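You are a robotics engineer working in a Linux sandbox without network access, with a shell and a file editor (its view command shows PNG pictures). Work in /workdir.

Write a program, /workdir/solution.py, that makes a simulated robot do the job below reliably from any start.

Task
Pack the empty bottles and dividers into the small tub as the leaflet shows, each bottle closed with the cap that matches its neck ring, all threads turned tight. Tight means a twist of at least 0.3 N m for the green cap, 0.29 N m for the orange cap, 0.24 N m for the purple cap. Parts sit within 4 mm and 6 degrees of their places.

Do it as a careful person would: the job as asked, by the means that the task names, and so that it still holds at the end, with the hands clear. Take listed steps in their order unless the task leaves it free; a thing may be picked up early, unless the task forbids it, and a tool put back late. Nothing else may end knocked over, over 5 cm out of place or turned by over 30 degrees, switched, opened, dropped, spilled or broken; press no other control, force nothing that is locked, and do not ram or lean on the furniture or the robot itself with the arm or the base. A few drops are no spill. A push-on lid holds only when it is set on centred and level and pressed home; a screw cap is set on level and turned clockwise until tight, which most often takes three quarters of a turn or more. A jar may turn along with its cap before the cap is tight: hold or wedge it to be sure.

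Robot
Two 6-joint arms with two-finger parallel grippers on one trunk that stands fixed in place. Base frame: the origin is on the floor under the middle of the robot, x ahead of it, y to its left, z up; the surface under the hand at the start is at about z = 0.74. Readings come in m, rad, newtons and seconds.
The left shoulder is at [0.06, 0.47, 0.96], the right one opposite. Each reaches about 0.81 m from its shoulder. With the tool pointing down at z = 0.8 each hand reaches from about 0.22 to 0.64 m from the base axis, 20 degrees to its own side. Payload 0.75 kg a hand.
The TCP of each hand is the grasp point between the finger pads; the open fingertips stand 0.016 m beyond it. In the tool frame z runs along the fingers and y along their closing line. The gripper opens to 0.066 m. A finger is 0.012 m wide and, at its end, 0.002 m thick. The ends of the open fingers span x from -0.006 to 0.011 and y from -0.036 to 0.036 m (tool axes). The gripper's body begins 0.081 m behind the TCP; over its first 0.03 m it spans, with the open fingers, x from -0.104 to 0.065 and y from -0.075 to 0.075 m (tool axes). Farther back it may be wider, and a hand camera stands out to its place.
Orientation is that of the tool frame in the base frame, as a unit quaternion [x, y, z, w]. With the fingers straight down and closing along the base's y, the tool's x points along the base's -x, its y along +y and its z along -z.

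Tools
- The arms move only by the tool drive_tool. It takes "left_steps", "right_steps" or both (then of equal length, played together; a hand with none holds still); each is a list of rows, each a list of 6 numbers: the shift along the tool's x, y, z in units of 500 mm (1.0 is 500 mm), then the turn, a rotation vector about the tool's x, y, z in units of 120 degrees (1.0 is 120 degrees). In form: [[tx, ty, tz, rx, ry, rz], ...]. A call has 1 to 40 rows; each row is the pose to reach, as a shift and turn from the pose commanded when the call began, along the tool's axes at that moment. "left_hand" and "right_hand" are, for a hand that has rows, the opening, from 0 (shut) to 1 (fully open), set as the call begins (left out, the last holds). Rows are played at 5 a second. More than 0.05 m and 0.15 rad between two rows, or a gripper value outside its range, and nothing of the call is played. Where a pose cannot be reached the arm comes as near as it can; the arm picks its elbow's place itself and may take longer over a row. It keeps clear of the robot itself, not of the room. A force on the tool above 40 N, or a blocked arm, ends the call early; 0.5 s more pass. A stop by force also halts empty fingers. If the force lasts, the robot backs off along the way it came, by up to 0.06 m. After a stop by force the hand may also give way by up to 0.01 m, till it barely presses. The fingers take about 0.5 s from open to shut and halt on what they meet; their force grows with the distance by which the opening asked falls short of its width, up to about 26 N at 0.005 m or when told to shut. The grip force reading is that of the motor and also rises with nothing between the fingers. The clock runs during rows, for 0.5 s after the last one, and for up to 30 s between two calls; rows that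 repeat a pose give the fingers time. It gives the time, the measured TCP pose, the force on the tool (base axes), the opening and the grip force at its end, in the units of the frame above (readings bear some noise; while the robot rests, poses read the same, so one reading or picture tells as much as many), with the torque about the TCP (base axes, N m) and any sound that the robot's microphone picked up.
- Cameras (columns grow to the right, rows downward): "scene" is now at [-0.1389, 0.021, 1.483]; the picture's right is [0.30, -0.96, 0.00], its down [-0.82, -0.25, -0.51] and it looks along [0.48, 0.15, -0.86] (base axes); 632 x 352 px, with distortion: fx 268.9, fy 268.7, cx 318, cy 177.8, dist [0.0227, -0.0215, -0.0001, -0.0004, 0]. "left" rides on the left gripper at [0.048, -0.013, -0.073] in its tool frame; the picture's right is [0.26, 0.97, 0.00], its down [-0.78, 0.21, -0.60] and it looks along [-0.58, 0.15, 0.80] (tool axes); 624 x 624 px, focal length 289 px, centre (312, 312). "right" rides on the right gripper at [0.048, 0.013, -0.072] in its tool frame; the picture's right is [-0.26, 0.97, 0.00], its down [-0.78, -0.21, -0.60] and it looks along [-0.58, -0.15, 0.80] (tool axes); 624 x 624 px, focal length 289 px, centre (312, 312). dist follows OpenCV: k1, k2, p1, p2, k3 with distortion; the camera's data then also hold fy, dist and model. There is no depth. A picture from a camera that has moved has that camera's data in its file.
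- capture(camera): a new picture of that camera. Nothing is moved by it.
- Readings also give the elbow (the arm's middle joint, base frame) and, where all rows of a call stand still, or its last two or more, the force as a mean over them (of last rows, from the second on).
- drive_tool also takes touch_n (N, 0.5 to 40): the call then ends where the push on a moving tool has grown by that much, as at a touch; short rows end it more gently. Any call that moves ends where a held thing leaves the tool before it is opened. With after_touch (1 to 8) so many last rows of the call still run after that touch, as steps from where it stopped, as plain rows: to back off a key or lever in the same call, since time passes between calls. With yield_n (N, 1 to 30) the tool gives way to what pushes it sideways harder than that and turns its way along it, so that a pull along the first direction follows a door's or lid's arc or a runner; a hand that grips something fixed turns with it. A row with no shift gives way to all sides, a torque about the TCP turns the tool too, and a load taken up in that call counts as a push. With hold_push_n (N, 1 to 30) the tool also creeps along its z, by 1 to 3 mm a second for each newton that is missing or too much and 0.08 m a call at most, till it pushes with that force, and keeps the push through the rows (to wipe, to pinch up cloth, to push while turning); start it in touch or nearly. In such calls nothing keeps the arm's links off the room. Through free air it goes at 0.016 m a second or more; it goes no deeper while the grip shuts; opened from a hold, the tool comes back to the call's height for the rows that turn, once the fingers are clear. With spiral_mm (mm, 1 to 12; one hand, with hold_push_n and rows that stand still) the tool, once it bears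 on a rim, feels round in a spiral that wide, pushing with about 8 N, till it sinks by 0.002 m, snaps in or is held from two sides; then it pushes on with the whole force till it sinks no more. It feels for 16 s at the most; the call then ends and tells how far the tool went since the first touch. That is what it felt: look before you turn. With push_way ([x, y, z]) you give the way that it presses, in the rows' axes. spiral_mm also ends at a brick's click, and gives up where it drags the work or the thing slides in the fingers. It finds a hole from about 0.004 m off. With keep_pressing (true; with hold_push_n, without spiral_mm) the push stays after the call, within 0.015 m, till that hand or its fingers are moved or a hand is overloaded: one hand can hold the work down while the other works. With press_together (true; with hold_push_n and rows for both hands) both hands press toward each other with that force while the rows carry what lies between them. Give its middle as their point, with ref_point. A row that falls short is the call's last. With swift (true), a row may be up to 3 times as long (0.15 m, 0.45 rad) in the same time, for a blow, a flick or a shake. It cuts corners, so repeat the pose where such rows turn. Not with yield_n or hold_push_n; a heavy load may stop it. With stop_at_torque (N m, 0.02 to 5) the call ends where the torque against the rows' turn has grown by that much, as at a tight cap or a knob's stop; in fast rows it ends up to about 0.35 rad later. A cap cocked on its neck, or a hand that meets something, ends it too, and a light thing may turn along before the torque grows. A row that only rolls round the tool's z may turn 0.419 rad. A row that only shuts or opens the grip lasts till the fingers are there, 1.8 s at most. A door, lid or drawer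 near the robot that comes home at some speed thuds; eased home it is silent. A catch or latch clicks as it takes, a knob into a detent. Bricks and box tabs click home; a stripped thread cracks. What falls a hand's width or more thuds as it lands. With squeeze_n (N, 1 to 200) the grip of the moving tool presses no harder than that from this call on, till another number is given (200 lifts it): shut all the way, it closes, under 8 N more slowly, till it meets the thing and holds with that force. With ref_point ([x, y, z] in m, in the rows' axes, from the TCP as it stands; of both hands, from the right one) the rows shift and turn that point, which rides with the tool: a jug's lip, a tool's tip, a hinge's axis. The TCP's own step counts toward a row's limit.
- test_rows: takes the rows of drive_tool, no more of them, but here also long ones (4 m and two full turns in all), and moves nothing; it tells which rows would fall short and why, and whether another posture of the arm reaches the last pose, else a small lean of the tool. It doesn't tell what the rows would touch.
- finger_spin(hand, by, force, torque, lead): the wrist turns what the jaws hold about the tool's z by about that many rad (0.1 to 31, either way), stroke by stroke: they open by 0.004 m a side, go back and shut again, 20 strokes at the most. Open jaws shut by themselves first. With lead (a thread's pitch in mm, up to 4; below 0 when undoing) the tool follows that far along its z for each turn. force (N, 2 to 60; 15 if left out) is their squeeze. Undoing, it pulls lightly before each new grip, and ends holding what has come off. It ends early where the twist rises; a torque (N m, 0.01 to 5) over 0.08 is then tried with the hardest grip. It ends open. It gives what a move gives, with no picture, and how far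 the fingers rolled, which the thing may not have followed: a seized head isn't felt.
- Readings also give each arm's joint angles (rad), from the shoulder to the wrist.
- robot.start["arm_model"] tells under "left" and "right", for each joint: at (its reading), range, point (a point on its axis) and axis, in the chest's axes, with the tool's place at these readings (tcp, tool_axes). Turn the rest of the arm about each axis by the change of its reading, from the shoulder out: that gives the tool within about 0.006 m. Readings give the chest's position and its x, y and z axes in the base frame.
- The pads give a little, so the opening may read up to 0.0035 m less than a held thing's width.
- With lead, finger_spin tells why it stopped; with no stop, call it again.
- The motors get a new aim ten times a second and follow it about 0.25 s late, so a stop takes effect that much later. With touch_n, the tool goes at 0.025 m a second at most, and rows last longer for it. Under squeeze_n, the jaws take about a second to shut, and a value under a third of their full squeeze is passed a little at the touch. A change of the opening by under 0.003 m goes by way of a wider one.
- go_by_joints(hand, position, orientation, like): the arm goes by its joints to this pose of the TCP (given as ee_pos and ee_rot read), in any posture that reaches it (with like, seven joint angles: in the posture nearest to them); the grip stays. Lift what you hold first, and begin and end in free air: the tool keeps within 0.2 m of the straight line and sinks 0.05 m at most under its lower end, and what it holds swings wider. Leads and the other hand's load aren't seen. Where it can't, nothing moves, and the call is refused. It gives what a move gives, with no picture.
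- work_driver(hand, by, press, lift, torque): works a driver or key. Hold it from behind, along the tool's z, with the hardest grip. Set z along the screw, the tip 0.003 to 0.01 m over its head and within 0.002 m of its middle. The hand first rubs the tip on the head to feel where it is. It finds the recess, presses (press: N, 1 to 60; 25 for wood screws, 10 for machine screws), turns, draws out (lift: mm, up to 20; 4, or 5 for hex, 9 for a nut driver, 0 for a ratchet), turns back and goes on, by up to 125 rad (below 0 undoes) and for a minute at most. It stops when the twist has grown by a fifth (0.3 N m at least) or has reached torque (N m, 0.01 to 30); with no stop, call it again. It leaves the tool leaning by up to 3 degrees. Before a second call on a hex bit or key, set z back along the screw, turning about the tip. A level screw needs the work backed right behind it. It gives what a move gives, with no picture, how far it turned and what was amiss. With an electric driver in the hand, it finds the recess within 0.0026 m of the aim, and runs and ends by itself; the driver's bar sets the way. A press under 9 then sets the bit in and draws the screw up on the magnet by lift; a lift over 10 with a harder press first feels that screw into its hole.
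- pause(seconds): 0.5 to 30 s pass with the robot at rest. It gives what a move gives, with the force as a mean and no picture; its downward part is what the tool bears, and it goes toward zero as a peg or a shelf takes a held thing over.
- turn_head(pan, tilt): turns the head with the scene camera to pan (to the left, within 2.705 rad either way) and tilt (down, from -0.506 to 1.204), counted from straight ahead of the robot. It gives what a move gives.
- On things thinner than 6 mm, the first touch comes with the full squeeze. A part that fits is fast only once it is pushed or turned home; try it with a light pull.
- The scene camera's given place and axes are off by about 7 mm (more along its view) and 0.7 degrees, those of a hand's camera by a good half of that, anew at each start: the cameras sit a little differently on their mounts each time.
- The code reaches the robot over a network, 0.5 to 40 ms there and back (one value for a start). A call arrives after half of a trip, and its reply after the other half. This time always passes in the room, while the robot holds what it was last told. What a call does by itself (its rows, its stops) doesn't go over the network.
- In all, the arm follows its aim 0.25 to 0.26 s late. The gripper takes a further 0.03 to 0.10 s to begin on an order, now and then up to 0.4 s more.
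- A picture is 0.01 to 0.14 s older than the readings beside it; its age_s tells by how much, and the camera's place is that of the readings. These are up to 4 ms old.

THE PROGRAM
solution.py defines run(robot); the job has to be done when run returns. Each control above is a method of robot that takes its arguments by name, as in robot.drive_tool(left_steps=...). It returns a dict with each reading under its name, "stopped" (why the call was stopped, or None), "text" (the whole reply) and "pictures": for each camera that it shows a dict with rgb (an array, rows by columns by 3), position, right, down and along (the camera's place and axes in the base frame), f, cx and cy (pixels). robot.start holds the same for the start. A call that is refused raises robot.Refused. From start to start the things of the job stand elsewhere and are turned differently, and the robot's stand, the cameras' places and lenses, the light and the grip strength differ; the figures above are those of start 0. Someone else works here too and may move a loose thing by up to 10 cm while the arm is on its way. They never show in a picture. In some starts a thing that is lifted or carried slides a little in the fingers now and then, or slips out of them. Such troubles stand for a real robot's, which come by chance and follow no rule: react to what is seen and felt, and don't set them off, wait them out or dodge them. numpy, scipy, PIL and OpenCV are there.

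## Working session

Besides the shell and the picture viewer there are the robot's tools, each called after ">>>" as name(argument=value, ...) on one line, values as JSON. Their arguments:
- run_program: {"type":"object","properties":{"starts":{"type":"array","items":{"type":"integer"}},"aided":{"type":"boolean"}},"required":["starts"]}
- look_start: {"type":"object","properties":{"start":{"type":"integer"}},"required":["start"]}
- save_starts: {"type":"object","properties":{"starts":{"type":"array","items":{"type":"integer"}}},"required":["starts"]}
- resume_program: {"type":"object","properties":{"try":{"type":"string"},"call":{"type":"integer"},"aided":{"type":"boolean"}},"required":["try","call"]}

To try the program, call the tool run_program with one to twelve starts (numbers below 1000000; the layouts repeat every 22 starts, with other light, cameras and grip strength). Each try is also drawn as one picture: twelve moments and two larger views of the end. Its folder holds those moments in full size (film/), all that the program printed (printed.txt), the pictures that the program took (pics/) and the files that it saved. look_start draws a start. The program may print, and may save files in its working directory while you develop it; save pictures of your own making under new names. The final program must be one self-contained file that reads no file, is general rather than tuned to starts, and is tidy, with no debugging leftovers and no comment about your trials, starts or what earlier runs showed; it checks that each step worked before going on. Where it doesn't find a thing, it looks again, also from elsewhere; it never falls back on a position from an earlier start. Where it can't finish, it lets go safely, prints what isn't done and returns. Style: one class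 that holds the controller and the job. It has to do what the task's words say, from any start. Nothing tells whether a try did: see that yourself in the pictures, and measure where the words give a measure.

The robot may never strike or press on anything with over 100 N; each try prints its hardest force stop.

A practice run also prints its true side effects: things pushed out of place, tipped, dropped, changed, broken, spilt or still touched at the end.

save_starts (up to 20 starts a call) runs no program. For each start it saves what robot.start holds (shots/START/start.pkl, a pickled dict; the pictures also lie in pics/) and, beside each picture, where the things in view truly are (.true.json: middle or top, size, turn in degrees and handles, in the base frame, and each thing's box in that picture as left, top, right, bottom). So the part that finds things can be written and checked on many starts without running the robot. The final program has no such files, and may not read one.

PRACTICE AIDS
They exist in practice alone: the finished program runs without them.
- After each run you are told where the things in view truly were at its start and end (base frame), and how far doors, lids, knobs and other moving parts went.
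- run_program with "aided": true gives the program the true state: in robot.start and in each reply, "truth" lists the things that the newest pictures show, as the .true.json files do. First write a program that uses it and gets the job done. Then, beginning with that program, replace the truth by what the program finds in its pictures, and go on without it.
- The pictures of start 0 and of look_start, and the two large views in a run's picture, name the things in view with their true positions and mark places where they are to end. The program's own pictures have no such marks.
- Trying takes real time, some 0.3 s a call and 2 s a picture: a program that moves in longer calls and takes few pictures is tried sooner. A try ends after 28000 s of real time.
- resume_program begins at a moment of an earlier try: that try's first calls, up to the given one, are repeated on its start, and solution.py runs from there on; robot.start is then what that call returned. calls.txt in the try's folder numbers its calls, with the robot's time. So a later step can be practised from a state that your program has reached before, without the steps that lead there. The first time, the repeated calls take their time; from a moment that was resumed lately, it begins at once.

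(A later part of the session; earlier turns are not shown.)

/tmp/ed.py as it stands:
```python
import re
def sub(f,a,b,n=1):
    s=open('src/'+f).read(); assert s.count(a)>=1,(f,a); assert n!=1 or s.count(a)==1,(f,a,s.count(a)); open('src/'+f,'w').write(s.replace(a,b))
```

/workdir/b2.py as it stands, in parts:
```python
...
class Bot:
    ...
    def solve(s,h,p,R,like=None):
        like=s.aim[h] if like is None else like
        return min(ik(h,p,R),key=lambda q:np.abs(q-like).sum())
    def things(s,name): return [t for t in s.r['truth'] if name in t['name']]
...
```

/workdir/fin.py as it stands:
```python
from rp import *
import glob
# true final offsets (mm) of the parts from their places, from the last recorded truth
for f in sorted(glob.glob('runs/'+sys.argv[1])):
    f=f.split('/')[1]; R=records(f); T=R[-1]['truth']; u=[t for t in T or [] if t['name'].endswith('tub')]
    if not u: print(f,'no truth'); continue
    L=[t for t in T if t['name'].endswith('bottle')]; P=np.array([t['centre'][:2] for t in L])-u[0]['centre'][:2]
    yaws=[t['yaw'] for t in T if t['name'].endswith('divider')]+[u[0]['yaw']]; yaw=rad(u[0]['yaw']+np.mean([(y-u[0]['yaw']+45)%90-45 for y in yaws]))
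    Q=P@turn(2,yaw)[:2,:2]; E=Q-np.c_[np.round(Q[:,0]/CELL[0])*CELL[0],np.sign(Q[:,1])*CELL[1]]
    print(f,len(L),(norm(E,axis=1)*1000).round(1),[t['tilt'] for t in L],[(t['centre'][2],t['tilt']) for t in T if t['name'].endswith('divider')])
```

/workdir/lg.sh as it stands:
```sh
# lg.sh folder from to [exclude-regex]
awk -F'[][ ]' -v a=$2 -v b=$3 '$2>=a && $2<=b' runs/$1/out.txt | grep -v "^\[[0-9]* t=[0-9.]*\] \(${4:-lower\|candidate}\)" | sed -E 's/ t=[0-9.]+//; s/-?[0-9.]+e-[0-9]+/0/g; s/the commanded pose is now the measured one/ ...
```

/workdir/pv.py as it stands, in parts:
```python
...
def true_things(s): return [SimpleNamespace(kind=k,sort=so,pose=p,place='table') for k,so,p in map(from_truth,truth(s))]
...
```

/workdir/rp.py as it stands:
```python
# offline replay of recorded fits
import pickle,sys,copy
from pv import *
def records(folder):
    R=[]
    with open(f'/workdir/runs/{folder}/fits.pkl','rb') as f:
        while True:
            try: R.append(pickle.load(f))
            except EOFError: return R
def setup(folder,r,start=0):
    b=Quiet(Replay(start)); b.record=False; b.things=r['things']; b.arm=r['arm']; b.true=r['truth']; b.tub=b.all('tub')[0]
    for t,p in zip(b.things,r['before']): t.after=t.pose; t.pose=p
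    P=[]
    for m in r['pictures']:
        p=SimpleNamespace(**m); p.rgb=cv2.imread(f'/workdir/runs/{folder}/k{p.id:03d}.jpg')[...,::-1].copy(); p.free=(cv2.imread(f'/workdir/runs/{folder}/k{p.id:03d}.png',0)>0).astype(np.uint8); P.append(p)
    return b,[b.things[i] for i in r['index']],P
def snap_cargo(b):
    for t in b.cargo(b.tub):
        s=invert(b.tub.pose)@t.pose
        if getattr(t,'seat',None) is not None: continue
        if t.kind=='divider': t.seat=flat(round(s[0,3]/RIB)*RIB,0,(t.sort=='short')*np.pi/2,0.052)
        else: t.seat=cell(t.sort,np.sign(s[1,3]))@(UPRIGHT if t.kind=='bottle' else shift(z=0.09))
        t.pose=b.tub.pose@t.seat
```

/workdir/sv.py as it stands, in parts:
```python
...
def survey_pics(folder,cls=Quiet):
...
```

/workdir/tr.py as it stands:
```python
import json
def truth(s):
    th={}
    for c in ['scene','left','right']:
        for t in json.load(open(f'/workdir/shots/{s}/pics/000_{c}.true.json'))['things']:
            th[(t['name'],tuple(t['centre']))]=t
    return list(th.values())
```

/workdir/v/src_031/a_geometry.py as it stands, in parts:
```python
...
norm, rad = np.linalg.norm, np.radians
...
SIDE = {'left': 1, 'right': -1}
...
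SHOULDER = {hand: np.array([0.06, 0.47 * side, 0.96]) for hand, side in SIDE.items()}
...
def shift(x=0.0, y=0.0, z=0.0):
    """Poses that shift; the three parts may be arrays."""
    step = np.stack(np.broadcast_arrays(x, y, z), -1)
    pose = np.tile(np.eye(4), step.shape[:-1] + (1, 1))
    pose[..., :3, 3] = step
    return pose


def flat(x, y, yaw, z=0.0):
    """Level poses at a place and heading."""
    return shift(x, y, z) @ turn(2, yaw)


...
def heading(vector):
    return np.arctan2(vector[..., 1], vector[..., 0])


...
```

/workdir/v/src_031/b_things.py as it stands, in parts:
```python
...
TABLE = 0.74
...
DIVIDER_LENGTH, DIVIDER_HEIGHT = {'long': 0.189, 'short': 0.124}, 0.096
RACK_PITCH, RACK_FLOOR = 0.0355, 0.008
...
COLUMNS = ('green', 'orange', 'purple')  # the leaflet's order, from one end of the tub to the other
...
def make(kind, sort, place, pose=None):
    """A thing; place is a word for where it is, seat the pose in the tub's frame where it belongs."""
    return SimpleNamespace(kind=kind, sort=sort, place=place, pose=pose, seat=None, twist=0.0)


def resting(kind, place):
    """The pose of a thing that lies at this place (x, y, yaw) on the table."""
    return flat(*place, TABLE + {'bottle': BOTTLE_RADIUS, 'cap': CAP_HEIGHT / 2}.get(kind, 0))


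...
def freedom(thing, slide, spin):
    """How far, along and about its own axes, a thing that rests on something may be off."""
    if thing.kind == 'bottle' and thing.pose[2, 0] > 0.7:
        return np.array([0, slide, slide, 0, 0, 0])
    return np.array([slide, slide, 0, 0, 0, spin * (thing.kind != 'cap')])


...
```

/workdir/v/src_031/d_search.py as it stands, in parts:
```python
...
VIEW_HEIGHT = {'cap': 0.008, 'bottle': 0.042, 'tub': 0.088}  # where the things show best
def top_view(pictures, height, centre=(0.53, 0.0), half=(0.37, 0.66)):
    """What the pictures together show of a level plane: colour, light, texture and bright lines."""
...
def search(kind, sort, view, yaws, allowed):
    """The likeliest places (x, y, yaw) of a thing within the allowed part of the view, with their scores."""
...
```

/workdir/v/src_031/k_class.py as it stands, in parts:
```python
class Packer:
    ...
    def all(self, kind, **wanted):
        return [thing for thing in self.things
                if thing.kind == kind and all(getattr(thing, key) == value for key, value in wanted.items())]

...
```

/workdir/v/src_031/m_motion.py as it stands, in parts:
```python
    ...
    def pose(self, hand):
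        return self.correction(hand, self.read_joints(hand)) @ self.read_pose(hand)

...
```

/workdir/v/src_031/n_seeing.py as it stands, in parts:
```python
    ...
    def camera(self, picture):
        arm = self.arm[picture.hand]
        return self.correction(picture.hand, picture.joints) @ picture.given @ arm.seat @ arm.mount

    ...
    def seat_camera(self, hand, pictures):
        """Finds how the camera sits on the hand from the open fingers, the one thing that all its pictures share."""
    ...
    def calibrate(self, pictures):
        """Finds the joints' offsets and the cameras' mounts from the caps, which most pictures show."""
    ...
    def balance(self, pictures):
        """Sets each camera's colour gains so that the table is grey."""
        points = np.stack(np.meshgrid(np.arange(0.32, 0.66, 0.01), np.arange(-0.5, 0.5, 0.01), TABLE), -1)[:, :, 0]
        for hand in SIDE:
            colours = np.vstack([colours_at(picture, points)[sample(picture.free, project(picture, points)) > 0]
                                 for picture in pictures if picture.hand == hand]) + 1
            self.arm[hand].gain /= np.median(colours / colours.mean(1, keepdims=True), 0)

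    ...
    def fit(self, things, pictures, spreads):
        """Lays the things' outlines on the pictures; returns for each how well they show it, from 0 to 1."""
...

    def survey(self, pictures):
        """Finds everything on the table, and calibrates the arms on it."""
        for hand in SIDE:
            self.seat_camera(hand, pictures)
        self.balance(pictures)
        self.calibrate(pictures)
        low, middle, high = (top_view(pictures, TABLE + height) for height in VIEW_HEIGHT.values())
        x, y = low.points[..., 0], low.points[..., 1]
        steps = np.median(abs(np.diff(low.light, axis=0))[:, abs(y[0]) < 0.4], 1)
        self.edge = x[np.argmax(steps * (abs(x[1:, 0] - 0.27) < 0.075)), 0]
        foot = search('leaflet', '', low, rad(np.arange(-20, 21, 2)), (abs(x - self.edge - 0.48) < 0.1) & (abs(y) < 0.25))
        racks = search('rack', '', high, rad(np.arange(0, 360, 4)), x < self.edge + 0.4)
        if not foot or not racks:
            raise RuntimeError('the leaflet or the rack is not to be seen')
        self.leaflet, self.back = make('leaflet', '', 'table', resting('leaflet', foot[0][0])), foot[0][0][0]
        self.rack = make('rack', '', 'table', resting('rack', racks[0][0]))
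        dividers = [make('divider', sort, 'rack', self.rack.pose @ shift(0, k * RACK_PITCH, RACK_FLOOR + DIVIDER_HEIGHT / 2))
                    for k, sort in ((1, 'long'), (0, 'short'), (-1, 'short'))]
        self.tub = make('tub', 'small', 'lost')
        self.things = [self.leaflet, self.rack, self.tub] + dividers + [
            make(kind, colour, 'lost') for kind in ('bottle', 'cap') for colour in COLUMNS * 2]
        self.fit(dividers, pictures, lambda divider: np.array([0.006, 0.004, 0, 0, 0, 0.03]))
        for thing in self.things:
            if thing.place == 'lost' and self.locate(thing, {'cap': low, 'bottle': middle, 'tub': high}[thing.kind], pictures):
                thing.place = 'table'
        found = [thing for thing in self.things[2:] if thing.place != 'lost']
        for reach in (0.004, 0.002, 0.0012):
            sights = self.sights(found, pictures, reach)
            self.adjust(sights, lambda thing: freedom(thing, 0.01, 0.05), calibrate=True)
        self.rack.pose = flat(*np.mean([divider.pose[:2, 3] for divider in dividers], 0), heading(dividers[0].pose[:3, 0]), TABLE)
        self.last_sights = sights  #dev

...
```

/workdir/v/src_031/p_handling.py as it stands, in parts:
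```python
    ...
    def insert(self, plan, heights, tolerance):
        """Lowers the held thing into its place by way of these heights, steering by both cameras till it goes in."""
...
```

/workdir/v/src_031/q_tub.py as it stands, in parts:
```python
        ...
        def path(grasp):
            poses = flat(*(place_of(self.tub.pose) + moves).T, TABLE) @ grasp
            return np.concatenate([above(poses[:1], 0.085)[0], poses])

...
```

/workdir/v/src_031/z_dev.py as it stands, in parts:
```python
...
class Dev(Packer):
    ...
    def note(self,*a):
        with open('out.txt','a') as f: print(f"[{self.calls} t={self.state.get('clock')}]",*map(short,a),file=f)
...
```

```bash
cd /workdir && grep -h checkpoint runs/031_start19/out.txt | cut -c1-60 | head -4; awk '{print $3,$4,$5}' runs/031_start19/out.txt | grep -v "^lower\|^candidate\|^spot\|^held" | uniq -c | awk '{printf "%s:%s %s %s; ",$1,$2,$3,$4}' | cut -c1-2600; echo; python3 fin.py '031*'
```

```text
[56 t=102.4] checkpoint survey call 56 cpu 27.25 wall 19:01:
[272 t=514.0] checkpoint dividers call 272 cpu 48.49 wall 19
[858 t=1424.8] checkpoint bottles call 858 cpu 119.8 wall 19
[913 t=1516.8] checkpoint cap0green call 913 cpu 120.7 wall 
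1:checkpoint survey call; 1:aside bottle purple; 1:take left bottle; 1:aside bottle green; 1:take left bottle; 1:aside cap orange; 1:route 2 -0.0035; 1:take left cap; 1:aside cap purple; 1:take left cap; 1:aside cap green; 1:take left cap; 1:station [0.5915 -0.07889; 1:drag left 19; 1:station [0.6154 -0.09871; 1:drag right 14; 1:pinch 0.0024 [0.5601; 1:station [0.4798 0.06402; 1:drag left 8; 1:find again tub; 1:pinch 0.0024 [0.2; 1:find again tub; 1:station [0.3854 0.176; 1:divider left 4.194; 1:take left divider; 2:hover divider long; 1:sits divider long; 1:divider left 3.021; 1:take left divider; 2:hover divider short; 2:sits divider short; 1:divider left 1.164; 1:take left divider; 2:hover divider short; 1:sits divider short; 1:checkpoint dividers call; 1:aside bottle green; 2:take right bottle; 2:hover bottle green; 1:sits bottle green; 1:take left bottle; 6:hover bottle green; 1:take left bottle; 2:hover bottle green; 1:sits bottle green; 1:take right bottle; 6:hover bottle orange; 1:take right bottle; 6:hover bottle orange; 1:take right bottle; 2:hover bottle orange; 1:sits bottle orange; 1:take left bottle; 6:hover bottle orange; 1:take left bottle; 2:hover bottle orange; 1:sits bottle orange; 1:aside bottle purple; 2:take right bottle; 5:hover bottle purple; 1:sits bottle purple; 1:take left bottle; 1:refused it found; 6:hover bottle purple; 2:refused it found; 1:drag left 3; 1:pinch 0.0024 [-0.5; 1:station [0.3837 0.171; 1:take left bottle; 1:refused it found; 6:hover bottle purple; 1:take left bottle; 6:hover bottle purple; 1:take left bottle; 2:hover bottle purple; 1:sits bottle purple; 1:checkpoint bottles call; 1:take left cap; 1:hold bottle green; 2:cap hover cap; 1:cap down cap; 1:stroke cap green; 1:regrip 0.0299 [0.3167; 1:!! left stopped; 1:stroke cap green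; 1:tighten 0.06 0.05; 1:tighten 0.29 0.26; 1:tighten 0.32 0.32; 1:tighten 0.39 0.34; 1:tighten 0.35 0.34; 1:tighten 0.4 0.4; 1:tighten 0.45 0.46; 1:closed cap green; 1:checkpoint cap0green call; 1:take left cap; 1:hold bottle orange; 2:cap hover cap; 1:cap down cap; 4:cap hover cap; 1:cap down cap; 2:cap hover cap; 1:cap down cap; 2:cap hover cap; 1:cap down cap; 1:regrip 0.0297 [0.3751; 1:stroke cap orange; 1:regrip 0.0299 [0.3744; 1:!! left stopped; 1:stroke cap orange; 1:tighten 0.07 0.09; 1:tighten 0.3 0.29; 1:tighten 0.3 0.3; 1:tighten 0.27 0.3; 2:tighten 0.32 0.29; 1:tighten 0.39 0.37; 1:tighten 0.45 0.45; 1:closed cap orange; 1:checkpoint cap0orange call; 1:take left cap; 1:hold bottle purple; 4:cap hover cap; 1:cap down cap; 6:cap hover cap; 1:cap down cap; 3:cap hover cap; 1

031_start19 6 [3.3 2.3 1.4 3.7 0.4 2.5] [0, 0, 0, 0, 0, 0] [(0.792, 0), (0.792, 0), (0.792, 0)]
031_start35 6 [1.8 2.9 1.3 2.3 2.9 2.1] [0, 0, 0, 0, 0, 0] [(0.792, 0), (0.792, 0), (0.792, 0)]
031_start45 6 [1.6 0.9 1.2 1.6 1.5 1.3] [0, 0, 0, 0, 0, 0] [(0.792, 0), (0.792, 0), (0.792, 0)]
031_start46 6 [2.  1.3 1.8 1.5 2.9 2.4] [0, 0, 0, 0, 0, 0] [(0.792, 0), (0.792, 0), (0.792, 0)]
031_start47 6 [451.9 320.  229.2 362.1 524.7 115.1] [90, 90, 90, 90, 90, 90] [(0.796, 6), (0.796, 0), (0.796, 0)]
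031_start48 6 [2.3 0.5 2.4 1.8 1.5 2.1] [0, 0, 0, 0, 0, 0] [(0.792, 0), (0.792, 0), (0.792, 0)]
031_start49 6 [1.8 2.2 3.7 2.3 3.  3.7] [0, 0, 0, 0, 4, 0] [(0.792, 0), (0.792, 0), (0.792, 0)]
031_start54 6 [1.7 1.1 0.3 1.1 0.8 1.5] [0, 0, 0, 0, 0, 0] [(0.792, 0), (0.792, 0), (0.792, 1)]
031_start55 6 [2.6 0.9 3.9 4.9 2.5 2.1] [0, 0, 0, 0, 0, 0] [(0.792, 0), (0.792, 0), (0.792, 0)]
031_start58 6 [1.9 2.1 1.  0.2 0.5 1.2] [0, 0, 0, 0, 0, 0] [(0.792, 0), (0.792, 0), (0.792, 0)]
031_start60 6 [1.3 1.3 1.3 1.1 2.3 1. ] [0, 0, 0, 0, 0, 0] [(0.792, 0), (0.792, 0), (0.792, 0)]
031_start61 6 [1.7 0.1 0.9 1.3 1.  1.9] [0, 0, 0, 0, 0, 0] [(0.792, 0), (0.792, 0), (0.792, 0)]
```

```bash
cd /workdir && bash lg.sh 031_start19 345 470 | grep -v "^.[0-9]*. lower" | sed -E 's/ in tub.*true/ true/' | cut -c1-170 | head -64
```

```text
[345] hover bottle green k90 0.01351 [0.3516 0.8942 -1.31 0.5295 0.3415 0.3032] | err [1.7 9.3 4.3] tilt 3 true [-69.1 27.7 205.0]
[347] spot tub small k92 0.7883 [-0.02117 -0.1485 0 0 0 -0.7724] | err [-2.4 8.4 0.0] tilt 0 yaw 1.278
[347] held bottle green k92 0 0 [0.7043 0.7708] [0.4 -0.3 -0.2 10.5 -23.2 20.9] | err [3.3 11.7 5.0] tilt 3 true [-69.1 27.7 205.0]
[350] hover bottle green k92 0.006057 [-0.6 0.6 0.3 3.9 0.4 2.3] | err [3.6 11.9 4.7] tilt 5 true [-70.0 25.0 203.0]
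[354] spot tub small k94 0.746 [-1.607 0.564 0 0 0 0.7616] | err [-4.4 9.7 0.0] tilt 0 yaw 1.429
[354] held bottle green k94 0 0 [0.7228 0.7155] [-0.3 -0.5 0.4 1.5 -67.7 -1.5] | err [4.0 14.0 3.9] tilt 5 true [-67.3 24.1 215.0]
[355] hover bottle green k94 0.01116 [0.2202 -1.259 -0.392 -0.24 1.099 -2.123] | err [4.4 13.4 3.4] tilt 5 true [-70.8 24.5 205.0]
[357] spot tub small k96 0.7195 [1.368 -0.3972 0 0 0 -2.031] | err [-2.3 8.0 0.0] tilt 0 yaw 1.288
[357] held bottle green k96 0 0 [0.7118 0.6857] [-0.6 -0.4 -0.1 7.2 -14.7 17.2] | err [5.9 15.4 3.0] tilt 5 true [-70.8 24.5 205.0]
[359] hover bottle green k96 0.005948 [0.3 0.7 0.3 1.4 2.4 3.2] | err [6.1 15.3 2.7] tilt 6 true [-68.7 24.2 205.0]
[363] spot tub small k98 0.4783 [-2.5 -1.0 0.0 0.0 0.0 30.4] | err [-4.3 10.9 0.0] tilt 0 yaw 1.08
[367] held bottle green k99 0 0 [0.7087] [-0.3 1.8 1.8 3.7 33.3 13.8] | err [-1.0 -4.1 2.0] tilt 88
[372] spot bottle green k100 0.8176 [-7.7 -7.5 0.0 0.0 0.0 65.7] | err [0.7 5.7 -1.0] tilt 90
[374] spot bottle green k101 0.8273 [1.2 -0.2 0.0 0.0 0.0 5.1] | err [-0.5 5.4 -1.0] tilt 90
[378] take left bottle green width 0.0211 miss [-1.1 -0.8 -1.5 -4.5 0.9 4.0]
[384] spot tub small k103 0.6176 [0.8 -1.4 0.0 0.0 0.0 -13.5] | err [-4.1 9.3 0.0] tilt 0 yaw 0.3074
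[384] held bottle green k103 0 0 [0.7403 0.6451] [-0.8 2.3 -2.7 3.1 20.1 5.4] | err [-2.5 3.6 0.8] tilt 0 true [-72.9 113.8 223.0]
[386] hover bottle green k103 0.07759 [0.8568 1.037 0.4112 1.604 -1.928 -0.03945] | err [-1.492 2.804 0.5885] tilt 1 true [-70.6 35.5 207.0]
[388] spot tub small k105 0.5 [-0.2898 -0.6393 0 0 0 1.381] | err [-4.7 8.4 0.0] tilt 0 yaw 0.4036
[388] held bottle green k105 0 0 [0.8035 0.65] [-0.9 -0.2 0.9 -17.1 -16.8 -28.5] | err [-3.0 5.2 -0.5] tilt 1 true [-70.6 35.5 207.0]
[389] hover bottle green k105 0.006535 [0.5924 0.3583 1.4 1.074 -1.507 0.5787] | err [-3.5 5.8 -0.4] tilt 1 true [-67.5 33.6 207.0]
[397] spot tub small k107 0.5464 [0.3457 0.14 0 0 0 2.661] | err [-4.0 8.2 0.0] tilt 0 yaw 0.4743
[397] sits bottle green k107 0.8213 [4.0 -3.1 -0.7] | err [-0.7522 2.81 -0.7435] tilt 0 true [-65.7 34.5 98.0]
[401] spot bottle orange k108 0.8279 [-1.6 3.3 0.0 0.0 0.0 -0.6] | err [5.2 9.3 -1.0] tilt 90
[404] take right bottle orange width 0.0211 miss [-1.3 0.3 -1.2 -2.7 4.8 -0.1]
[410] spot tub small k110 0.641 [9.6 1.7 0.0 0.0 0.0 -1.2] | err [5.4 5.8 0.0] tilt 0 yaw 0.4067
[410] held bottle orange k110 0 0 [0.8056 0.5682] [-0.7 1.4 -2.6 3.4 -1.8 9.4] | err [-2.8 7.3 -2.6] tilt 0 true [1.5 -109.6 225.0]
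[412] hover bottle orange k110 0.08201 [-0.5 -0.1 0.5 -4.0 -2.0 -0.5] | err [-4.2 8.6 -3.5] tilt 0 true [10.8 -30.3 211.0]
[414] spot tub small k112 0.6786 [0.5827 -0.7318 0 0 0 -2.014] | err [5.9 5.6 0.0] tilt 0 yaw 0.3016
[414] held bottle orange k112 0 0 [0.6838 0.6552] [2.6 1.0 -2.5 5.0 12.7 14.0] | err [-4.5 8.3 -0.2] tilt 0 true [10.8 -30.3 211.0]
[417] hover bottle orange k112 0.003569 [-0.669 0.6877 0.83 -1.007 -0.7739 1.836] | err [-4.4 8.2 0.2] tilt 1 true [11.2 -31.2 207.0]
[421] spot tub small k114 0.6552 [0.5065 0.04307 0 0 0 0.06988] | err [6.0 5.4 0.0] tilt 0 yaw 0.202
[421] held bottle orange k114 0 0 [0.6329 0.8316] [-0.0 -0.3 0.4 1.4 -4.9 3.3] | err [-4.6 9.5 0.0] tilt 2 true [11.2 -31.2 220.0]
[426] hover bottle orange k114 0.01235 [-1.2 0.6 0.5 0.4 0.1 6.1] | err [-5.1 9.5 -0.5] tilt 2 true [12.6 -31.7 208.0]
[428] spot tub small k116 0.8181 [0.5729 -0.1606 0 0 0 -1.321] | err [5.9 5.2 0.0] tilt 0 yaw 0.1398
[428] held bottle orange k116 0 0 [0.6344 0.7143] [1.1 0.2 -1.0 1.8 7.9 5.3] | err [-5.3 9.6 0.8] tilt 2 true [12.6 -31.7 208.0]
[431] hover bottle orange k116 0.001175 [0.5 -1.0 -0.3 -5.3 -2.8 -0.8] | err [-5.0 10.1 1.3] tilt 2 true [11.7 -32.1 207.0]
[435] spot tub small k118 0.7143 [-0.4026 0.1137 0 0 0 0.08541] | err [5.7 5.4 0.0] tilt 0 yaw 0.149
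[435] held bottle orange k118 0 0 [0.6047 0.8294] [-0.2 -0.2 0.3 -1.7 -17.8 -6.2] | err [-5.8 10.3 -0.2] tilt 3 true [13.5 -31.2 220.0]
[435] held bottle orange k118 0 0.006 [0.5411 0.8317] [-0.7 0.2 0.6 1.5 -15.2 2.4] | err [-6.1 10.7 -0.8] tilt 3 true [13.5 -31.2 220.0]
[435] held bottle orange k118 0.1 0 [0.3844 0.8361] [-1.0 -1.6 -2.5 5.0 59.7 7.8] | err [-8.1 13.8 -0.0] tilt 3 true [13.5 -31.2 220.0]
[435] held bottle orange k118 -0.1 0 [0.6466 0.827] [2.3 1.1 -2.7 7.5 -67.0 25.5] | err [-7.7 4.5 3.4] tilt 3 true [13.5 -31.2 220.0]
[436] hover bottle orange k118 0.01805 [-0.5443 0.2283 0.9001 1.023 -1.025 -1.815] | err [-7.5 4.3 4.1] tilt 4 true [13.2 -25.9 203.0]
[438] spot tub small k120 0.825 [-0.4209 -0.145 0 0 0 -0.129] | err [5.3 5.4 0.0] tilt 0 yaw 0.1559
[438] held bottle orange k120 0 0 [0.6119 0.8296] [0.2 0.4 -0.8 -2.1 7.1 -5.4] | err [-6.7 4.0 4.5] tilt 4 true [13.2 -25.9 203.0]
[438] held bottle orange k120 0 0.006 [0.621 0.8321] [-0.8 2.4 -0.5 -2.2 15.4 -3.8] | err [-4.7 4.6 3.6] tilt 4 true [13.2 -25.9 203.0]
[439] hover bottle orange k120 0.005529 [-1.1 0.6 0.8 -0.4 -1.9 5.2] | err [-4.3 4.3 3.2] tilt 3 true [9.5 -27.6 204.0]
[443] spot tub small k122 0.7143 [1.8 0.155 0 0 0 -0.948] | err [6.0 5.2 0.0] tilt 0 yaw 0.1633
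[450] held bottle orange k123 0 0 [0.6867] [-3.4 -3.4 4.5 -8.3 -15.0 -27.5] | err [1.5 8.6 -0.6] tilt 93
[455] spot bottle orange k124 0.8209 [-3.7 -2.3 0.0 0.0 0.0 39.6] | err [4.3 8.8 -1.0] tilt 90
[457] spot bottle orange k125 0.8343 [0.4337 0.09192 0 0 0 -0.8199] | err [3.8 8.9 -1.0] tilt 90
[462] take right bottle orange width 0.0209 miss [-1.1 -0.1 -0.1 -0.8 -2.0 -6.8]
[467] spot tub small k127 0.6579 [-0.04098 0.1236 0 0 0 2.081] | err [6.0 5.4 0.0] tilt 0 yaw 0.2826
[467] held bottle orange k127 0 0 [0.7774 0.7] [1.5 1.1 -3.0 -4.8 -7.5 -13.4] | err [0.3 6.8 0.3] tilt 1 true [10.0 -109.0 224.0]
[470] hover bottle orange k127 0.07974 [-0.2 -0.7 -0.6 -5.2 1.1 1.0] | err [-1.6 6.6 -0.4] tilt 2 true [6.3 -30.1 209.0]
```

```bash
cd /workdir && python3 - <<'EOF'
import sys; sys.path.insert(0,'/tmp')
from ed import sub
sub('n_seeing.py','''    def survey(self, pictures):
        """Finds everything on the table, and calibrates the arms on it."""
        for hand in SIDE:
            self.seat_camera(hand, pictures)
        self.balance(pictures)
        self.calibrate(pictures)
        low, middle, high = (top_view(pictures, TABLE + height) for height in VIEW_HEIGHT.values())
''','''    def find_rack(self, pictures):
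        """Finds the rack by the dividers that stand in it; returns their middle."""
        view, dividers = top_view(pictures, TABLE + VIEW_HEIGHT['tub'], (0.42, 0), (0.26, 0.4)), self.all('divider')
        places = search('rack', '', view, rad(np.arange(0, 360, 4)), True)
        if not places:
            raise RuntimeError('the rack is not to be seen')
        self.rack.place, self.rack.pose = 'table', resting('rack', places[0][0])
        for divider, slot in zip(dividers, (1, 0, -1)):
            divider.pose = self.rack.pose @ shift(0, slot * RACK_PITCH, RACK_FLOOR + DIVIDER_HEIGHT / 2)
        shown = self.fit(dividers, pictures, lambda divider: np.array([0.006, 0.004, 0, 0, 0, 0.03]))
        self.note('rack', places[0][0], shown)  #dev
        return np.mean([divider.pose[:3, 3] for divider in dividers], 0)

    def join_arms(self, pictures):
        """Turns the arms about their waists until both see the rack in one place; they may have no cap in common."""
        places = [self.find_rack([picture for picture in pictures if picture.hand == hand]) for hand in SIDE]
        levers = np.array([np.cross(Z, place - SHOULDER[hand]) for hand, place in zip(SIDE, places)])
        self.note('join', (places[0] - places[1]) * 1000)  #dev
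        for hand, angle in zip(SIDE, np.linalg.solve(levers.T[:2], (places[0] - places[1])[:2])):
            self.arm[hand].offset[0] += angle
        for picture in pictures:
            picture.pose = self.camera(picture)

    def survey(self, pictures):
        """Finds everything on the table, and calibrates the arms on it."""
        self.leaflet, self.rack, self.tub = make('leaflet', '', 'lost'), make('rack', '', 'lost'), make('tub', 'small', 'lost')
        dividers = [make('divider', sort, 'rack') for sort in ('long', 'short', 'short')]
        self.things = [self.leaflet, self.rack, self.tub] + dividers + [
            make(kind, colour, 'lost') for kind in ('bottle', 'cap') for colour in COLUMNS * 2]
        for hand in SIDE:
            self.seat_camera(hand, pictures)
        self.balance(pictures)
        self.calibrate(pictures)
        self.join_arms(pictures)
        self.find_rack(pictures)
        low, middle, high = (top_view(pictures, TABLE + height) for height in VIEW_HEIGHT.values())
''')
sub('n_seeing.py','''        racks = search('rack', '', high, rad(np.arange(0, 360, 4)), x < self.edge + 0.4)
        if not foot or not racks:
            raise RuntimeError('the leaflet or the rack is not to be seen')
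        self.leaflet, self.back = make('leaflet', '', 'table', resting('leaflet', foot[0][0])), foot[0][0][0]
        self.rack = make('rack', '', 'table', resting('rack', racks[0][0]))
        dividers = [make('divider', sort, 'rack', self.rack.pose @ shift(0, k * RACK_PITCH, RACK_FLOOR + DIVIDER_HEIGHT / 2))
                    for k, sort in ((1, 'long'), (0, 'short'), (-1, 'short'))]
        self.tub = make('tub', 'small', 'lost')
        self.things = [self.leaflet, self.rack, self.tub] + dividers + [
            make(kind, colour, 'lost') for kind in ('bottle', 'cap') for colour in COLUMNS * 2]
        self.fit(dividers, pictures, lambda divider: np.array([0.006, 0.004, 0, 0, 0, 0.03]))
''','''        if not foot:
            raise RuntimeError('the leaflet is not to be seen')
        self.leaflet.place, self.leaflet.pose, self.back = 'table', resting('leaflet', foot[0][0]), foot[0][0][0]
''')
EOF
cat > sv2.py <<'EOF'
from sv import *
import time
# survey on recorded pictures: agreement of the two arms and error against the truth
for f in sys.argv[1:]:
    b,P=survey_pics(f); L=[]; b.note=lambda *a: L.append(a); t0=time.process_time()
    try: b.survey(P)
    except Exception as e: print(f,'FAIL',repr(e)); continue
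    s=int(f.split('start')[1])%22; T=true_things(s); E={}
    for t in b.things[2:]:
        if t.place=='lost': E.setdefault('lost',[]).append(1); continue
        u=min([u for u in T if (u.kind,u.sort)==(t.kind,t.sort)],key=lambda u:norm(u.pose[:2,3]-t.pose[:2,3])); E.setdefault(t.kind,[]).append((t.pose-u.pose)[:2,3]*1000)
    D=[]
    for h in SIDE:
        p0=b.tub.pose; q=b.fit([b.tub],[p for p in P if p.hand==h],lambda t:freedom(t,0.01,0.05)); D.append((b.tub.pose[:2,3]*1000,q[0])); b.tub.pose=p0
    print(f,'join',[a[1][:2].round(0) for a in L if a[0]=='join'][0],'rack q',np.array([min(a[2]) for a in L if a[0]=='rack']).round(2),'tub L-R',(D[0][0]-D[1][0]).round(1),np.array([D[0][1],D[1][1]]).round(2),
          'err tub',E.get('tub',[np.zeros(2)])[0].round(0),'caps max %.0f'%norm(E['cap'],axis=1).max(),'lost' in E and 'LOST' or '','%.0fs'%(time.process_time()-t0),flush=True)
EOF
python3 build.py dev && (ls runs | grep '^03[01]\|^02[6-9]' | grep start | while read f; do [ -f runs/$f/cp_survey.pkl ] && echo $f; done) > v/surveys.txt; wc -l v/surveys.txt; (grep 031 v/surveys.txt | OMP_NUM_THREADS=1 xargs -P2 -n3 python3 sv2.py)
```

```text
42 v/surveys.txt
031_start19 FAIL LinAlgError('0-dimensional array given. Array must be at least two-dimensional')
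031_start35 FAIL LinAlgError('0-dimensional array given. Array must be at least two-dimensional')
031_start45 FAIL LinAlgError('0-dimensional array given. Array must be at least two-dimensional')
031_start46 FAIL LinAlgError('0-dimensional array given. Array must be at least two-dimensional')
031_start47 FAIL LinAlgError('0-dimensional array given. Array must be at least two-dimensional')
031_start48 FAIL LinAlgError('0-dimensional array given. Array must be at least two-dimensional')
031_start49 FAIL LinAlgError('0-dimensional array given. Array must be at least two-dimensional')
031_start54 FAIL LinAlgError('0-dimensional array given. Array must be at least two-dimensional')
031_start55 FAIL LinAlgError('0-dimensional array given. Array must be at least two-dimensional')
031_start58 FAIL LinAlgError('0-dimensional array given. Array must be at least two-dimensional')
031_start60 FAIL LinAlgError('0-dimensional array given. Array must be at least two-dimensional')
031_start61 FAIL LinAlgError('0-dimensional array given. Array must be at least two-dimensional')
```

```bash
cd /workdir && python3 - <<'EOF' 2>&1 | tail -12
from sv import *
b,P=survey_pics('031_start47'); b.survey(P)
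EOF
```

```text
    return invert(pose), np.array(half, float), radius
           ~~~~~~^^^^^^
  File "/workdir/lib.py", line 60, in invert
    return np.linalg.inv(pose)
           ~~~~~~~~~~~~~^^^^^^
    _assert_stacked_square(a)
    ~~~~~~~~~~~~~~~~~~~~~~^^^
    raise LinAlgError('%d-dimensional array given. Array must be '
            'at least two-dimensional' % a.ndim)
numpy.linalg.LinAlgError: 0-dimensional array given. Array must be at least two-dimensional
```

```bash
cd /workdir && python3 - <<'EOF' 2>&1 | grep -v "^ *[~^]*$" | head -24
from sv import *
b,P=survey_pics('031_start47'); b.survey(P)
EOF
```

```text
Traceback (most recent call last):
ValueError: not enough values to unpack (expected 2, got 0)
During handling of the above exception, another exception occurred:
Traceback (most recent call last):
  File "<stdin>", line 2, in <module>
  File "/workdir/lib.py", line 1243, in survey
    self.seat_camera(hand, pictures)
  File "/workdir/lib.py", line 1042, in seat_camera
    self.fit([fingers], [blend], lambda _: np.repeat([0.004, 0], 3))
  File "/workdir/lib.py", line 2125, in fit
    r=super().fit(things,pictures,spreads)
  File "/workdir/lib.py", line 1096, in fit
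    traces = self.sights([thing], pictures, 0.002)
  File "/workdir/lib.py", line 1086, in sights
    solids = self.blockers(part)
  File "/workdir/lib.py", line 1079, in blockers
    return [solid for other in others for solid in solids_of(other)[:1 if other.kind == 'bottle' else None]]
  File "/workdir/lib.py", line 242, in solids_of
    return [block(pose, [DIVIDER_LENGTH[thing.sort] / 2, 0.003, DIVIDER_HEIGHT / 2])]
  File "/workdir/lib.py", line 161, in block
    return invert(pose), np.array(half, float), radius
  File "/workdir/lib.py", line 60, in invert
```

```bash
cd /workdir && python3 - <<'EOF'
import sys; sys.path.insert(0,'/tmp')
from ed import sub
sub('n_seeing.py',"dividers = [make('divider', sort, 'rack') for sort in ('long', 'short', 'short')]\n        self.things = [self.leaflet, self.rack, self.tub] + dividers + [\n            make(kind, colour, 'lost') for kind in ('bottle', 'cap') for colour in COLUMNS * 2]\n",
"self.things = [self.leaflet, self.rack, self.tub] + [make('divider', sort, 'lost') for sort in ('long', 'short', 'short')]\n        self.things += [make(kind, colour, 'lost') for kind in ('bottle', 'cap') for colour in COLUMNS * 2]\n")
sub('n_seeing.py',"            divider.pose = self.rack.pose @ shift(0, slot","            divider.place, divider.pose = 'rack', self.rack.pose @ shift(0, slot")
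sub('n_seeing.py',"        self.rack.pose = flat(*np.mean([divider.pose[:2, 3] for divider in dividers], 0), heading(dividers[0].pose[:3, 0]), TABLE)\n",
"        poses = np.array([divider.pose for divider in self.all('divider')])\n        self.rack.pose = flat(*poses[:, :2, 3].mean(0), heading(poses[0, :3, 0]), TABLE)\n")
EOF
python3 build.py dev; (grep 031 v/surveys.txt | OMP_NUM_THREADS=1 xargs -P2 -n3 python3 sv2.py)
```

```text
031_start19 join [  5. -10.] rack q [0.91 0.76 0.78] tub L-R [-1.1 -1.2] [0.95 0.98] err tub [2. 8.] caps max 8  19s
031_start46 join [ 1. -0.] rack q [0.97 0.82 0.95] tub L-R [ 1.4 -1.1] [0.91 0.89] err tub [2. 2.] caps max 4  23s
031_start35 join [-10.  -2.] rack q [0.92 0.86 0.9 ] tub L-R [-0.6 -1.2] [0.97 0.91] err tub [1. 5.] caps max 6  22s
031_start47 join [35.  8.] rack q [0.9  0.83 0.87] tub L-R [-0.2  0.1] [0.82 0.92] err tub [-1. -5.] caps max 7  21s
031_start45 join [-1. -3.] rack q [0.94 0.84 0.9 ] tub L-R [ 2.  -1.3] [0.96 0.89] err tub [ 3. -4.] caps max 6  21s
031_start48 join [-2. -1.] rack q [0.75 0.88 0.91] tub L-R [-0.1  0.4] [0.95 0.95] err tub [-2.  0.] caps max 4  19s
031_start49 join [-0. -0.] rack q [0.96 0.81 0.9 ] tub L-R [-0.7 -2.1] [0.76 0.94] err tub [-3. -1.] caps max 5  20s
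031_start58 join [-1. -1.] rack q [0.93 0.9  0.9 ] tub L-R [-0.  -1.9] [0.89 0.92] err tub [8. 5.] caps max 11  21s
031_start54 join [-2. -1.] rack q [0.95 0.85 0.91] tub L-R [-0.8 -0.8] [0.96 0.95] err tub [-1.  6.] caps max 7 LOST 20s
031_start60 join [ 1. -2.] rack q [0.94 0.89 0.95] tub L-R [1.7 0.5] [0.93 0.82] err tub [ 1. -8.] caps max 7  16s
031_start55 join [1. 3.] rack q [0.9  0.8  0.85] tub L-R [-0.3 -1. ] [0.97 0.94] err tub [ 1. -6.] caps max 7  17s
031_start61 join [ 5. -0.] rack q [0.9  0.89 0.91] tub L-R [ 1.  -0.2] [0.96 0.9 ] err tub [ 1. -3.] caps max 5  16s
```

```bash
cd /workdir; cp lib.py v/lib_sv.py; grep "candidate\|find again" runs/031_start54/out.txt | head -20 | cut -c1-100; python3 - <<'EOF'
from sv import *
b,P=survey_pics('031_start54'); b.verbose=True; b.survey(P)
EOF
(grep -v 031 v/surveys.txt | OMP_NUM_THREADS=1 xargs -P2 -n5 python3 sv2.py > v/sv2.out 2>&1 &) ; sleep 5
```

```text
[56 t=103.1] candidate tub small [0.553 0.054 3.089] 0 0.9586
[56 t=103.1] candidate bottle green [0.499 -0.381 -0.2094] 0 0.8569
[56 t=103.1] candidate bottle orange [0.613 -0.228 3.142] 0 0.8345
[56 t=103.1] candidate bottle purple [0.547 0.306 0] 0 0.8001
[56 t=103.1] candidate bottle green [0.517 0.201 0] 0 0.816
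[56 t=103.1] candidate bottle orange [0.559 0.447 -2.932] 0 0.8949
[56 t=103.1] candidate bottle purple [0.583 -0.093 -0.2094] 0 0.4424
[56 t=103.1] candidate bottle purple [0.5987 -0.09633 2.932] 0 0.2634
[56 t=103.1] candidate bottle purple [0.544 0.336 0.3142] 0 0.02339
[56 t=103.1] candidate bottle purple [0.5592 0.3409 -2.827] 0 0.02919
[56 t=103.1] candidate bottle purple [0.562 0.276 1.676] 0 0.07721
[56 t=103.1] candidate bottle purple [0.5603 0.2919 -1.466] 0 0.1189
[56 t=103.1] candidate cap green [0.364 0.207 0] 0 0.9796
[56 t=103.1] candidate cap orange [0.385 0.399 0] 0 0.9811
[56 t=103.1] candidate cap purple [0.355 -0.357 0] 0 0.9682
[56 t=103.1] candidate cap green [0.31 -0.279 0] 0 0.9746
[56 t=103.1] candidate cap orange [0.448 -0.15 0] 0 0.9732
[56 t=103.1] candidate cap purple [0.361 0.345 0] 0 0.9835
[58 t=135.2] find again bottle purple table
[85 t=178.5] find again bottle purple table
rack [0.34   0.047  4.6077] [0.9609665427509294, 0.9504716981132075, 0.9545454545454546]
rack [0.343  0.047  4.6077] [0.9424083769633508, 0.8498168498168498, 0.8565400843881856]
join [-1.536  -0.9099  0.    ]
rack [0.343  0.053  4.6077] [0.9509803921568626, 0.9144927536231884, 0.9143730886850153]
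candidate tub small [0.553  0.057  3.0892] 0.0 0.9571833604085974
candidate bottle green [0.517 0.201 0.   ] 0.0 0.827155727155727
candidate bottle orange [ 0.613  -0.225   3.1416] 0.0 0.8310393458035881
candidate bottle purple [0.547 0.306 0.   ] 0.0 0.8110431235431236
candidate bottle green [ 0.496  -0.378  -0.2094] 0.0 0.8445816901059106
candidate bottle orange [ 0.559   0.45   -2.9322] 0.0 0.8835213067392633
candidate bottle purple [ 0.583  -0.093  -0.2094] 0.0 0.4127905843839514
candidate bottle purple [ 0.5987 -0.0963  2.9322] 0.0 0.27070552147239263
candidate bottle purple [0.544  0.336  0.3142] 0.0 0.024703557312252964
candidate bottle purple [ 0.5592  0.3409 -2.8274] 0.0 0.11868686868686869
candidate bottle purple [0.562  0.276  1.6755] 0.0 0.07642725598526703
candidate bottle purple [ 0.5603  0.2919 -1.4661] 0.0 0.06171548117154812
candidate cap green [0.364 0.207 0.   ] 0.0 0.9795918367346937
candidate cap orange [0.385 0.399 0.   ] 0.0 0.9811320754716982
candidate cap purple [ 0.355 -0.357  0.   ] 0.0 0.9745222929936306
candidate cap green [ 0.31  -0.276  0.   ] 0.0 0.9745762711864406
candidate cap orange [ 0.448 -0.15   0.   ] 0.0 0.9732142857142857
candidate cap purple [0.361 0.348 0.   ] 0.0 0.9835164835164835
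```

```bash
cd /workdir && bash lg.sh 031_start54 57 135 lower | cut -c1-170 | head -40; python3 -c "
from tr import truth
for t in truth(10):
    if 'cherry' in t['name'] or 'tub' in t['name']: print(t['name'],t['centre'],t['yaw'])"
```

```text
[58] spot bottle purple k23 0.4305 [-3.0 -0.2 0.0 0.0 0.0 10.0] | err [-3.2 6.0 -1.0] tilt 90
[58] find again bottle purple table
[67] spot bottle purple k26 0.7649 [-1 -0.2648 0 0 0 3.125] | err [-1.2 6.0 -1.0] tilt 90
[76] take right bottle purple width 0.05 miss [0.4 0.2 0.9 0.9 -4.0 1.1]
[80] held bottle purple k27 0 0 [0.375] [-1.1 -1.9 -2.2 0.1 -44.5 -0.2] | err [3.4 5.5 0.9] tilt 89
[80] held bottle purple k27 0 0.006 [0.385] [1.3 0.4 6.9 -4.8 61.8 -8.5] | err [2.0 2.5 -8.9] tilt 89
[80] held bottle purple k27 0.1 0 [0.3978] [0.7 -2.8 1.4 7.7 115.7 12.1] | err [3.0 6.4 -4.2] tilt 89
[80] held bottle purple k27 -0.1 0 [0.3918] [-0.8 -1.7 -0.3 6.2 -115.5 12.3] | err [2.7 5.1 -0.4] tilt 89
[80] held bottle purple k27 0.22 0 [0.3926] [1.8 -1.4 3.5 16.8 239.8 22.9] | err [3.7 5.3 -7.4] tilt 89
[80] held bottle purple k27 -0.22 0 [0.3608] [-0.1 -1.1 2.5 4.0 -155.7 9.2] | err [2.1 4.3 -2.9] tilt 89
[85] spot bottle purple k28 0.4962 [-0.2 -0.3 0.0 0.0 0.0 -35.5] | err [3.1 4.4 -1.0] tilt 90
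[85] find again bottle purple table
[91] spot bottle purple k31 0.7892 [0.0 -0.2 0.0 0.0 0.0 10.1] | err [2.9 4.2 -1.0] tilt 90
[94] aside cap green [0.3078 -0.2776 0] [0.309 -0.46 -1.571] 6.871
[98] spot cap green k32 0.8889 [-0.7796 0.1002 0 0 0 0] | err [0.04127 2.47 0] tilt 0
[101] take right cap green width 0.03 miss [-0.1674 -0.1006 -1.106 -1.668 1.89 1.314]
[104] held cap green k33 0 0 [0.8235] [0.9748 -0.9181 -1.722 0 0 0] | err [1.251 2.758 0.7719] tilt 0
[109] spot cap green k34 0.8889 [0.4466 1.173 0 0 0 0] | err [2.173 2.553 0] tilt 0
[109] aside cap orange [0.4478 -0.1492 0] [0.549 -0.505 -1.571] 7.757
[112] spot cap orange k35 0.8889 [-0.07471 -0.5996 0 0 0 0] | err [0.6833 3.179 0] tilt 0
[115] take right cap orange width 0.03 miss [-0.2022 0.2346 -1.149 2.027 -0.1916 -1.042]
[119] held cap orange k36 0 0 [0.8235] [0.2923 -1.111 -2.785 0 0 0] | err [2.7 4.3 1.2] tilt 0
[124] spot cap orange k37 0.8889 [0.4144 0.681 0 0 0 0] | err [2.7 4.6 0.0] tilt 0
[124] station [0.5517 0.05646 3.088] [0.385 -0.175 0.4538] 1.241e+04 0.5074
[124] drag right 19 19 [0.5517 0.05646 3.088] [0.4 -0.2 3.6] 6.289
[127] spot tub small k38 0.2703 [0.5 -0.3 0.0 0.0 0.0 3.9] | err [-1.7 6.8 0.0] tilt 0 yaw 1.147
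[127] find again tub small table
small tub [0.553, 0.05, 0.785] -4.0
small cherry bottle [0.55, 0.3, 0.767] 88.0
small cherry bottle [0.58, -0.106, 0.767] 93.0
```

```bash
cd /workdir && grep -H " lost \|thud" runs/02[6-9]*/out.txt runs/03*/out.txt | cut -c1-150; cat sl.py | head -20; python3 sl.py '03*' | tail -15; cat v/sv2.out
```

```text
runs/026_start13/out.txt:[570 t=951.1] !! left None heard: thud [close_bottle screw regrip grip play]
runs/026_start13/out.txt:[597 t=995.0] lost cap 0 0.03
runs/031_start55/out.txt:[909 t=1547.6] !! left None heard: thud [travel <genexpr> swing follow play]
runs/031_start55/out.txt:[910 t=1552.4] !! right None heard: thud, thud [travel <genexpr> swing follow play]
import sys,re,glob,numpy as np
# first look at each held thing: shift in the hand (mm), true tilt
for f in sorted(glob.glob('runs/'+sys.argv[1]+'/out.txt')):
    out=[];new=False
    for l in open(f):
        w=l.split()
        if len(w)<4: continue
        if w[2]=='take': new=True
        if w[2]=='lost': out.append('LOST')
        if w[2]=='held' and new:
            new=False; v=np.array(re.findall(r'\[([^]]*)\]',l)[2].split(),float); t=re.search(r'tilt (\d+)',l)
            out.append(f'{w[3][0]}{np.linalg.norm(v[:3]):.0f}/{t[1] if t else "-"}')
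    print(f[9:-8],' '.join(out))
start34 b5/90 b6/90 b2/90 c1/0 c2/0 c1/1 d2/0 d3/0 d3/0 b2/90 b3/1 b2/1 b3/1 b2/1 b1/90 b3/1 b3/1 c1/0 c1/1 c1/1 c1/0 c2/0 c2/1 c1/0 c2/0 c1/0 c2/1
start35 b3/90 b1/90 c1/0 d4/0 d1/0 d2/0 b6/92 b4/1 b3/1 b2/1 b2/1 b2/90 b2/1 b2/0 c2/0 c2/0 c2/1
start37 b3/90 b8/90 c2/0 c1/1 d3/0 d3/0 d4/0 b2/90 b3/1 b6/1 b4/1 b1/0 b1/90 b2/0 b3/2 c1/0 c1/1 c1/1 c2/1 c1/0 c2/0 c1/0 c1/0 c1/0
start19 b1/90 b4/91 c1/0 c1/0 c1/0 d3/0 d2/0 d3/0 b3/90 b5/1 b5/0 b4/0 b3/0 b4/1 b4/1 b2/0 b2/0 b1/90 b2/0 b2/0 b3/0 b3/0 b1/1 c1/0 c3/0 c2/0 c1/0 c1/0 c1/0 c1/0 c1/1 c1/0
start35 b2/90 b2/90 c1/1 d3/0 d1/0 d1/0 b3/91 b3/1 b3/1 b2/0 b2/1 b2/90 b1/1 b2/0 c1/0 c1/0 c0/0 c2/1 c1/1 c1/0 c1/1 c1/0 c1/0 c2/0
start45 b1/90 b1/90 c2/0 c2/0 c2/0 d1/0 d3/1 d2/0 d2/0 b4/89 b1/1 b1/90 b4/1 b2/1 b1/0 b5/90 b2/1 b1/0 c1/0 c1/0 c0/0 c1/0 c1/0 c1/0 c1/0 c1/0 c1/0
start46 b4/90 b2/90 c0/0 c1/0 d1/0 d2/0 d3/1 b3/90 b3/0 b3/90 b1/0 b1/0 b3/0 b1/90 b5/0 b2/3 c1/0 c1/0 c1/0 c1/0 c1/0 c1/0 c2/0 c1/0 c3/0
start47 b5/90 b4/90 c2/0 c1/0 c2/0
start48 b2/90 b2/90 c1/0 c1/0 c1/1 d4/0 d3/1 d2/4 d3/2 d3/0 b4/90 b2/0 b0/1 b4/1 b3/0 b0/90 b4/0 b0/1 c1/0 c1/0 c1/0 c1/0 c0/0 c0/0 c0/0 c1/0 c1/0
start49 b1/90 b2/91 c2/0 c2/0 d1/0 d3/0 d4/0 d2/0 b3/90 b2/0 b4/90 b4/1 b2/1 b2/1 b2/90 b3/1 b2/0 c3/0 c2/1 c2/1
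start54 b3/89 c2/0 c3/0 d3/0 d2/0 d2/4 b5/90 b2/0 b1/90 b3/0 b3/0 b4/2 b2/90 b3/0 b1/1 c2/0 c2/1 c3/0 c1/0 c3/0 c1/0 c2/0 c1/1 c2/0
start55 b6/87 b2/91 c2/0 c1/0 d3/1 d2/0 d3/0 b2/90 b3/0 b7/89 b4/1 b2/0 b3/1 b1/90 b4/1 b3/1 b2/1 c1/0 c3/0 c0/0 c1/1 c1/0 c2/1 c2/0
start58 b4/90 b2/90 c1/0 c1/0 d1/0 d5/1 d3/0 d5/0 b3/90 b2/0 b2/0 b2/0 b1/1 b1/90 b1/1 b2/0 c1/1 c1/1 c1/0 c1/0 c3/1 c1/0 c1/1 c1/0 c1/0 c1/0 c2/1
start60 b4/90 b5/90 b2/90 c2/0 c1/0 c1/0 d2/0 d4/0 d2/0 d1/0 b2/90 b3/0 b3/1 b2/1 b3/0 b1/90 b3/0 b2/2 c1/0 c1/0 c1/1 c1/0 c1/0 c1/0 c1/0 c1/0 c2/0
start61 b5/89 b2/90 b5/89 c1/0 c1/0 d6/0 d7/1 d2/0 d1/2 d2/0 b3/90 b3/1 b5/0 b3/1 b5/1 b4/2 b4/1 c1/1 c1/0 c2/1 c1/0 c2/0 c1/0 c2/0 c1/0 c2/1
026_start1 join [ 1. -0.] rack q [0.93 0.86 0.91] tub L-R [ 1.9 -0.8] [0.91 0.86] err tub [ 2. -5.] caps max 8  14s
026_start14 join [-2. -1.] rack q [0.89 0.88 0.9 ] tub L-R [-0.1 -1.8] [0.89 0.91] err tub [7. 5.] caps max 10  14s
026_start10 join [-1.  1.] rack q [0.94 0.83 0.9 ] tub L-R [-0.6  0.2] [0.97 0.92] err tub [-1.  6.] caps max 6  14s
```

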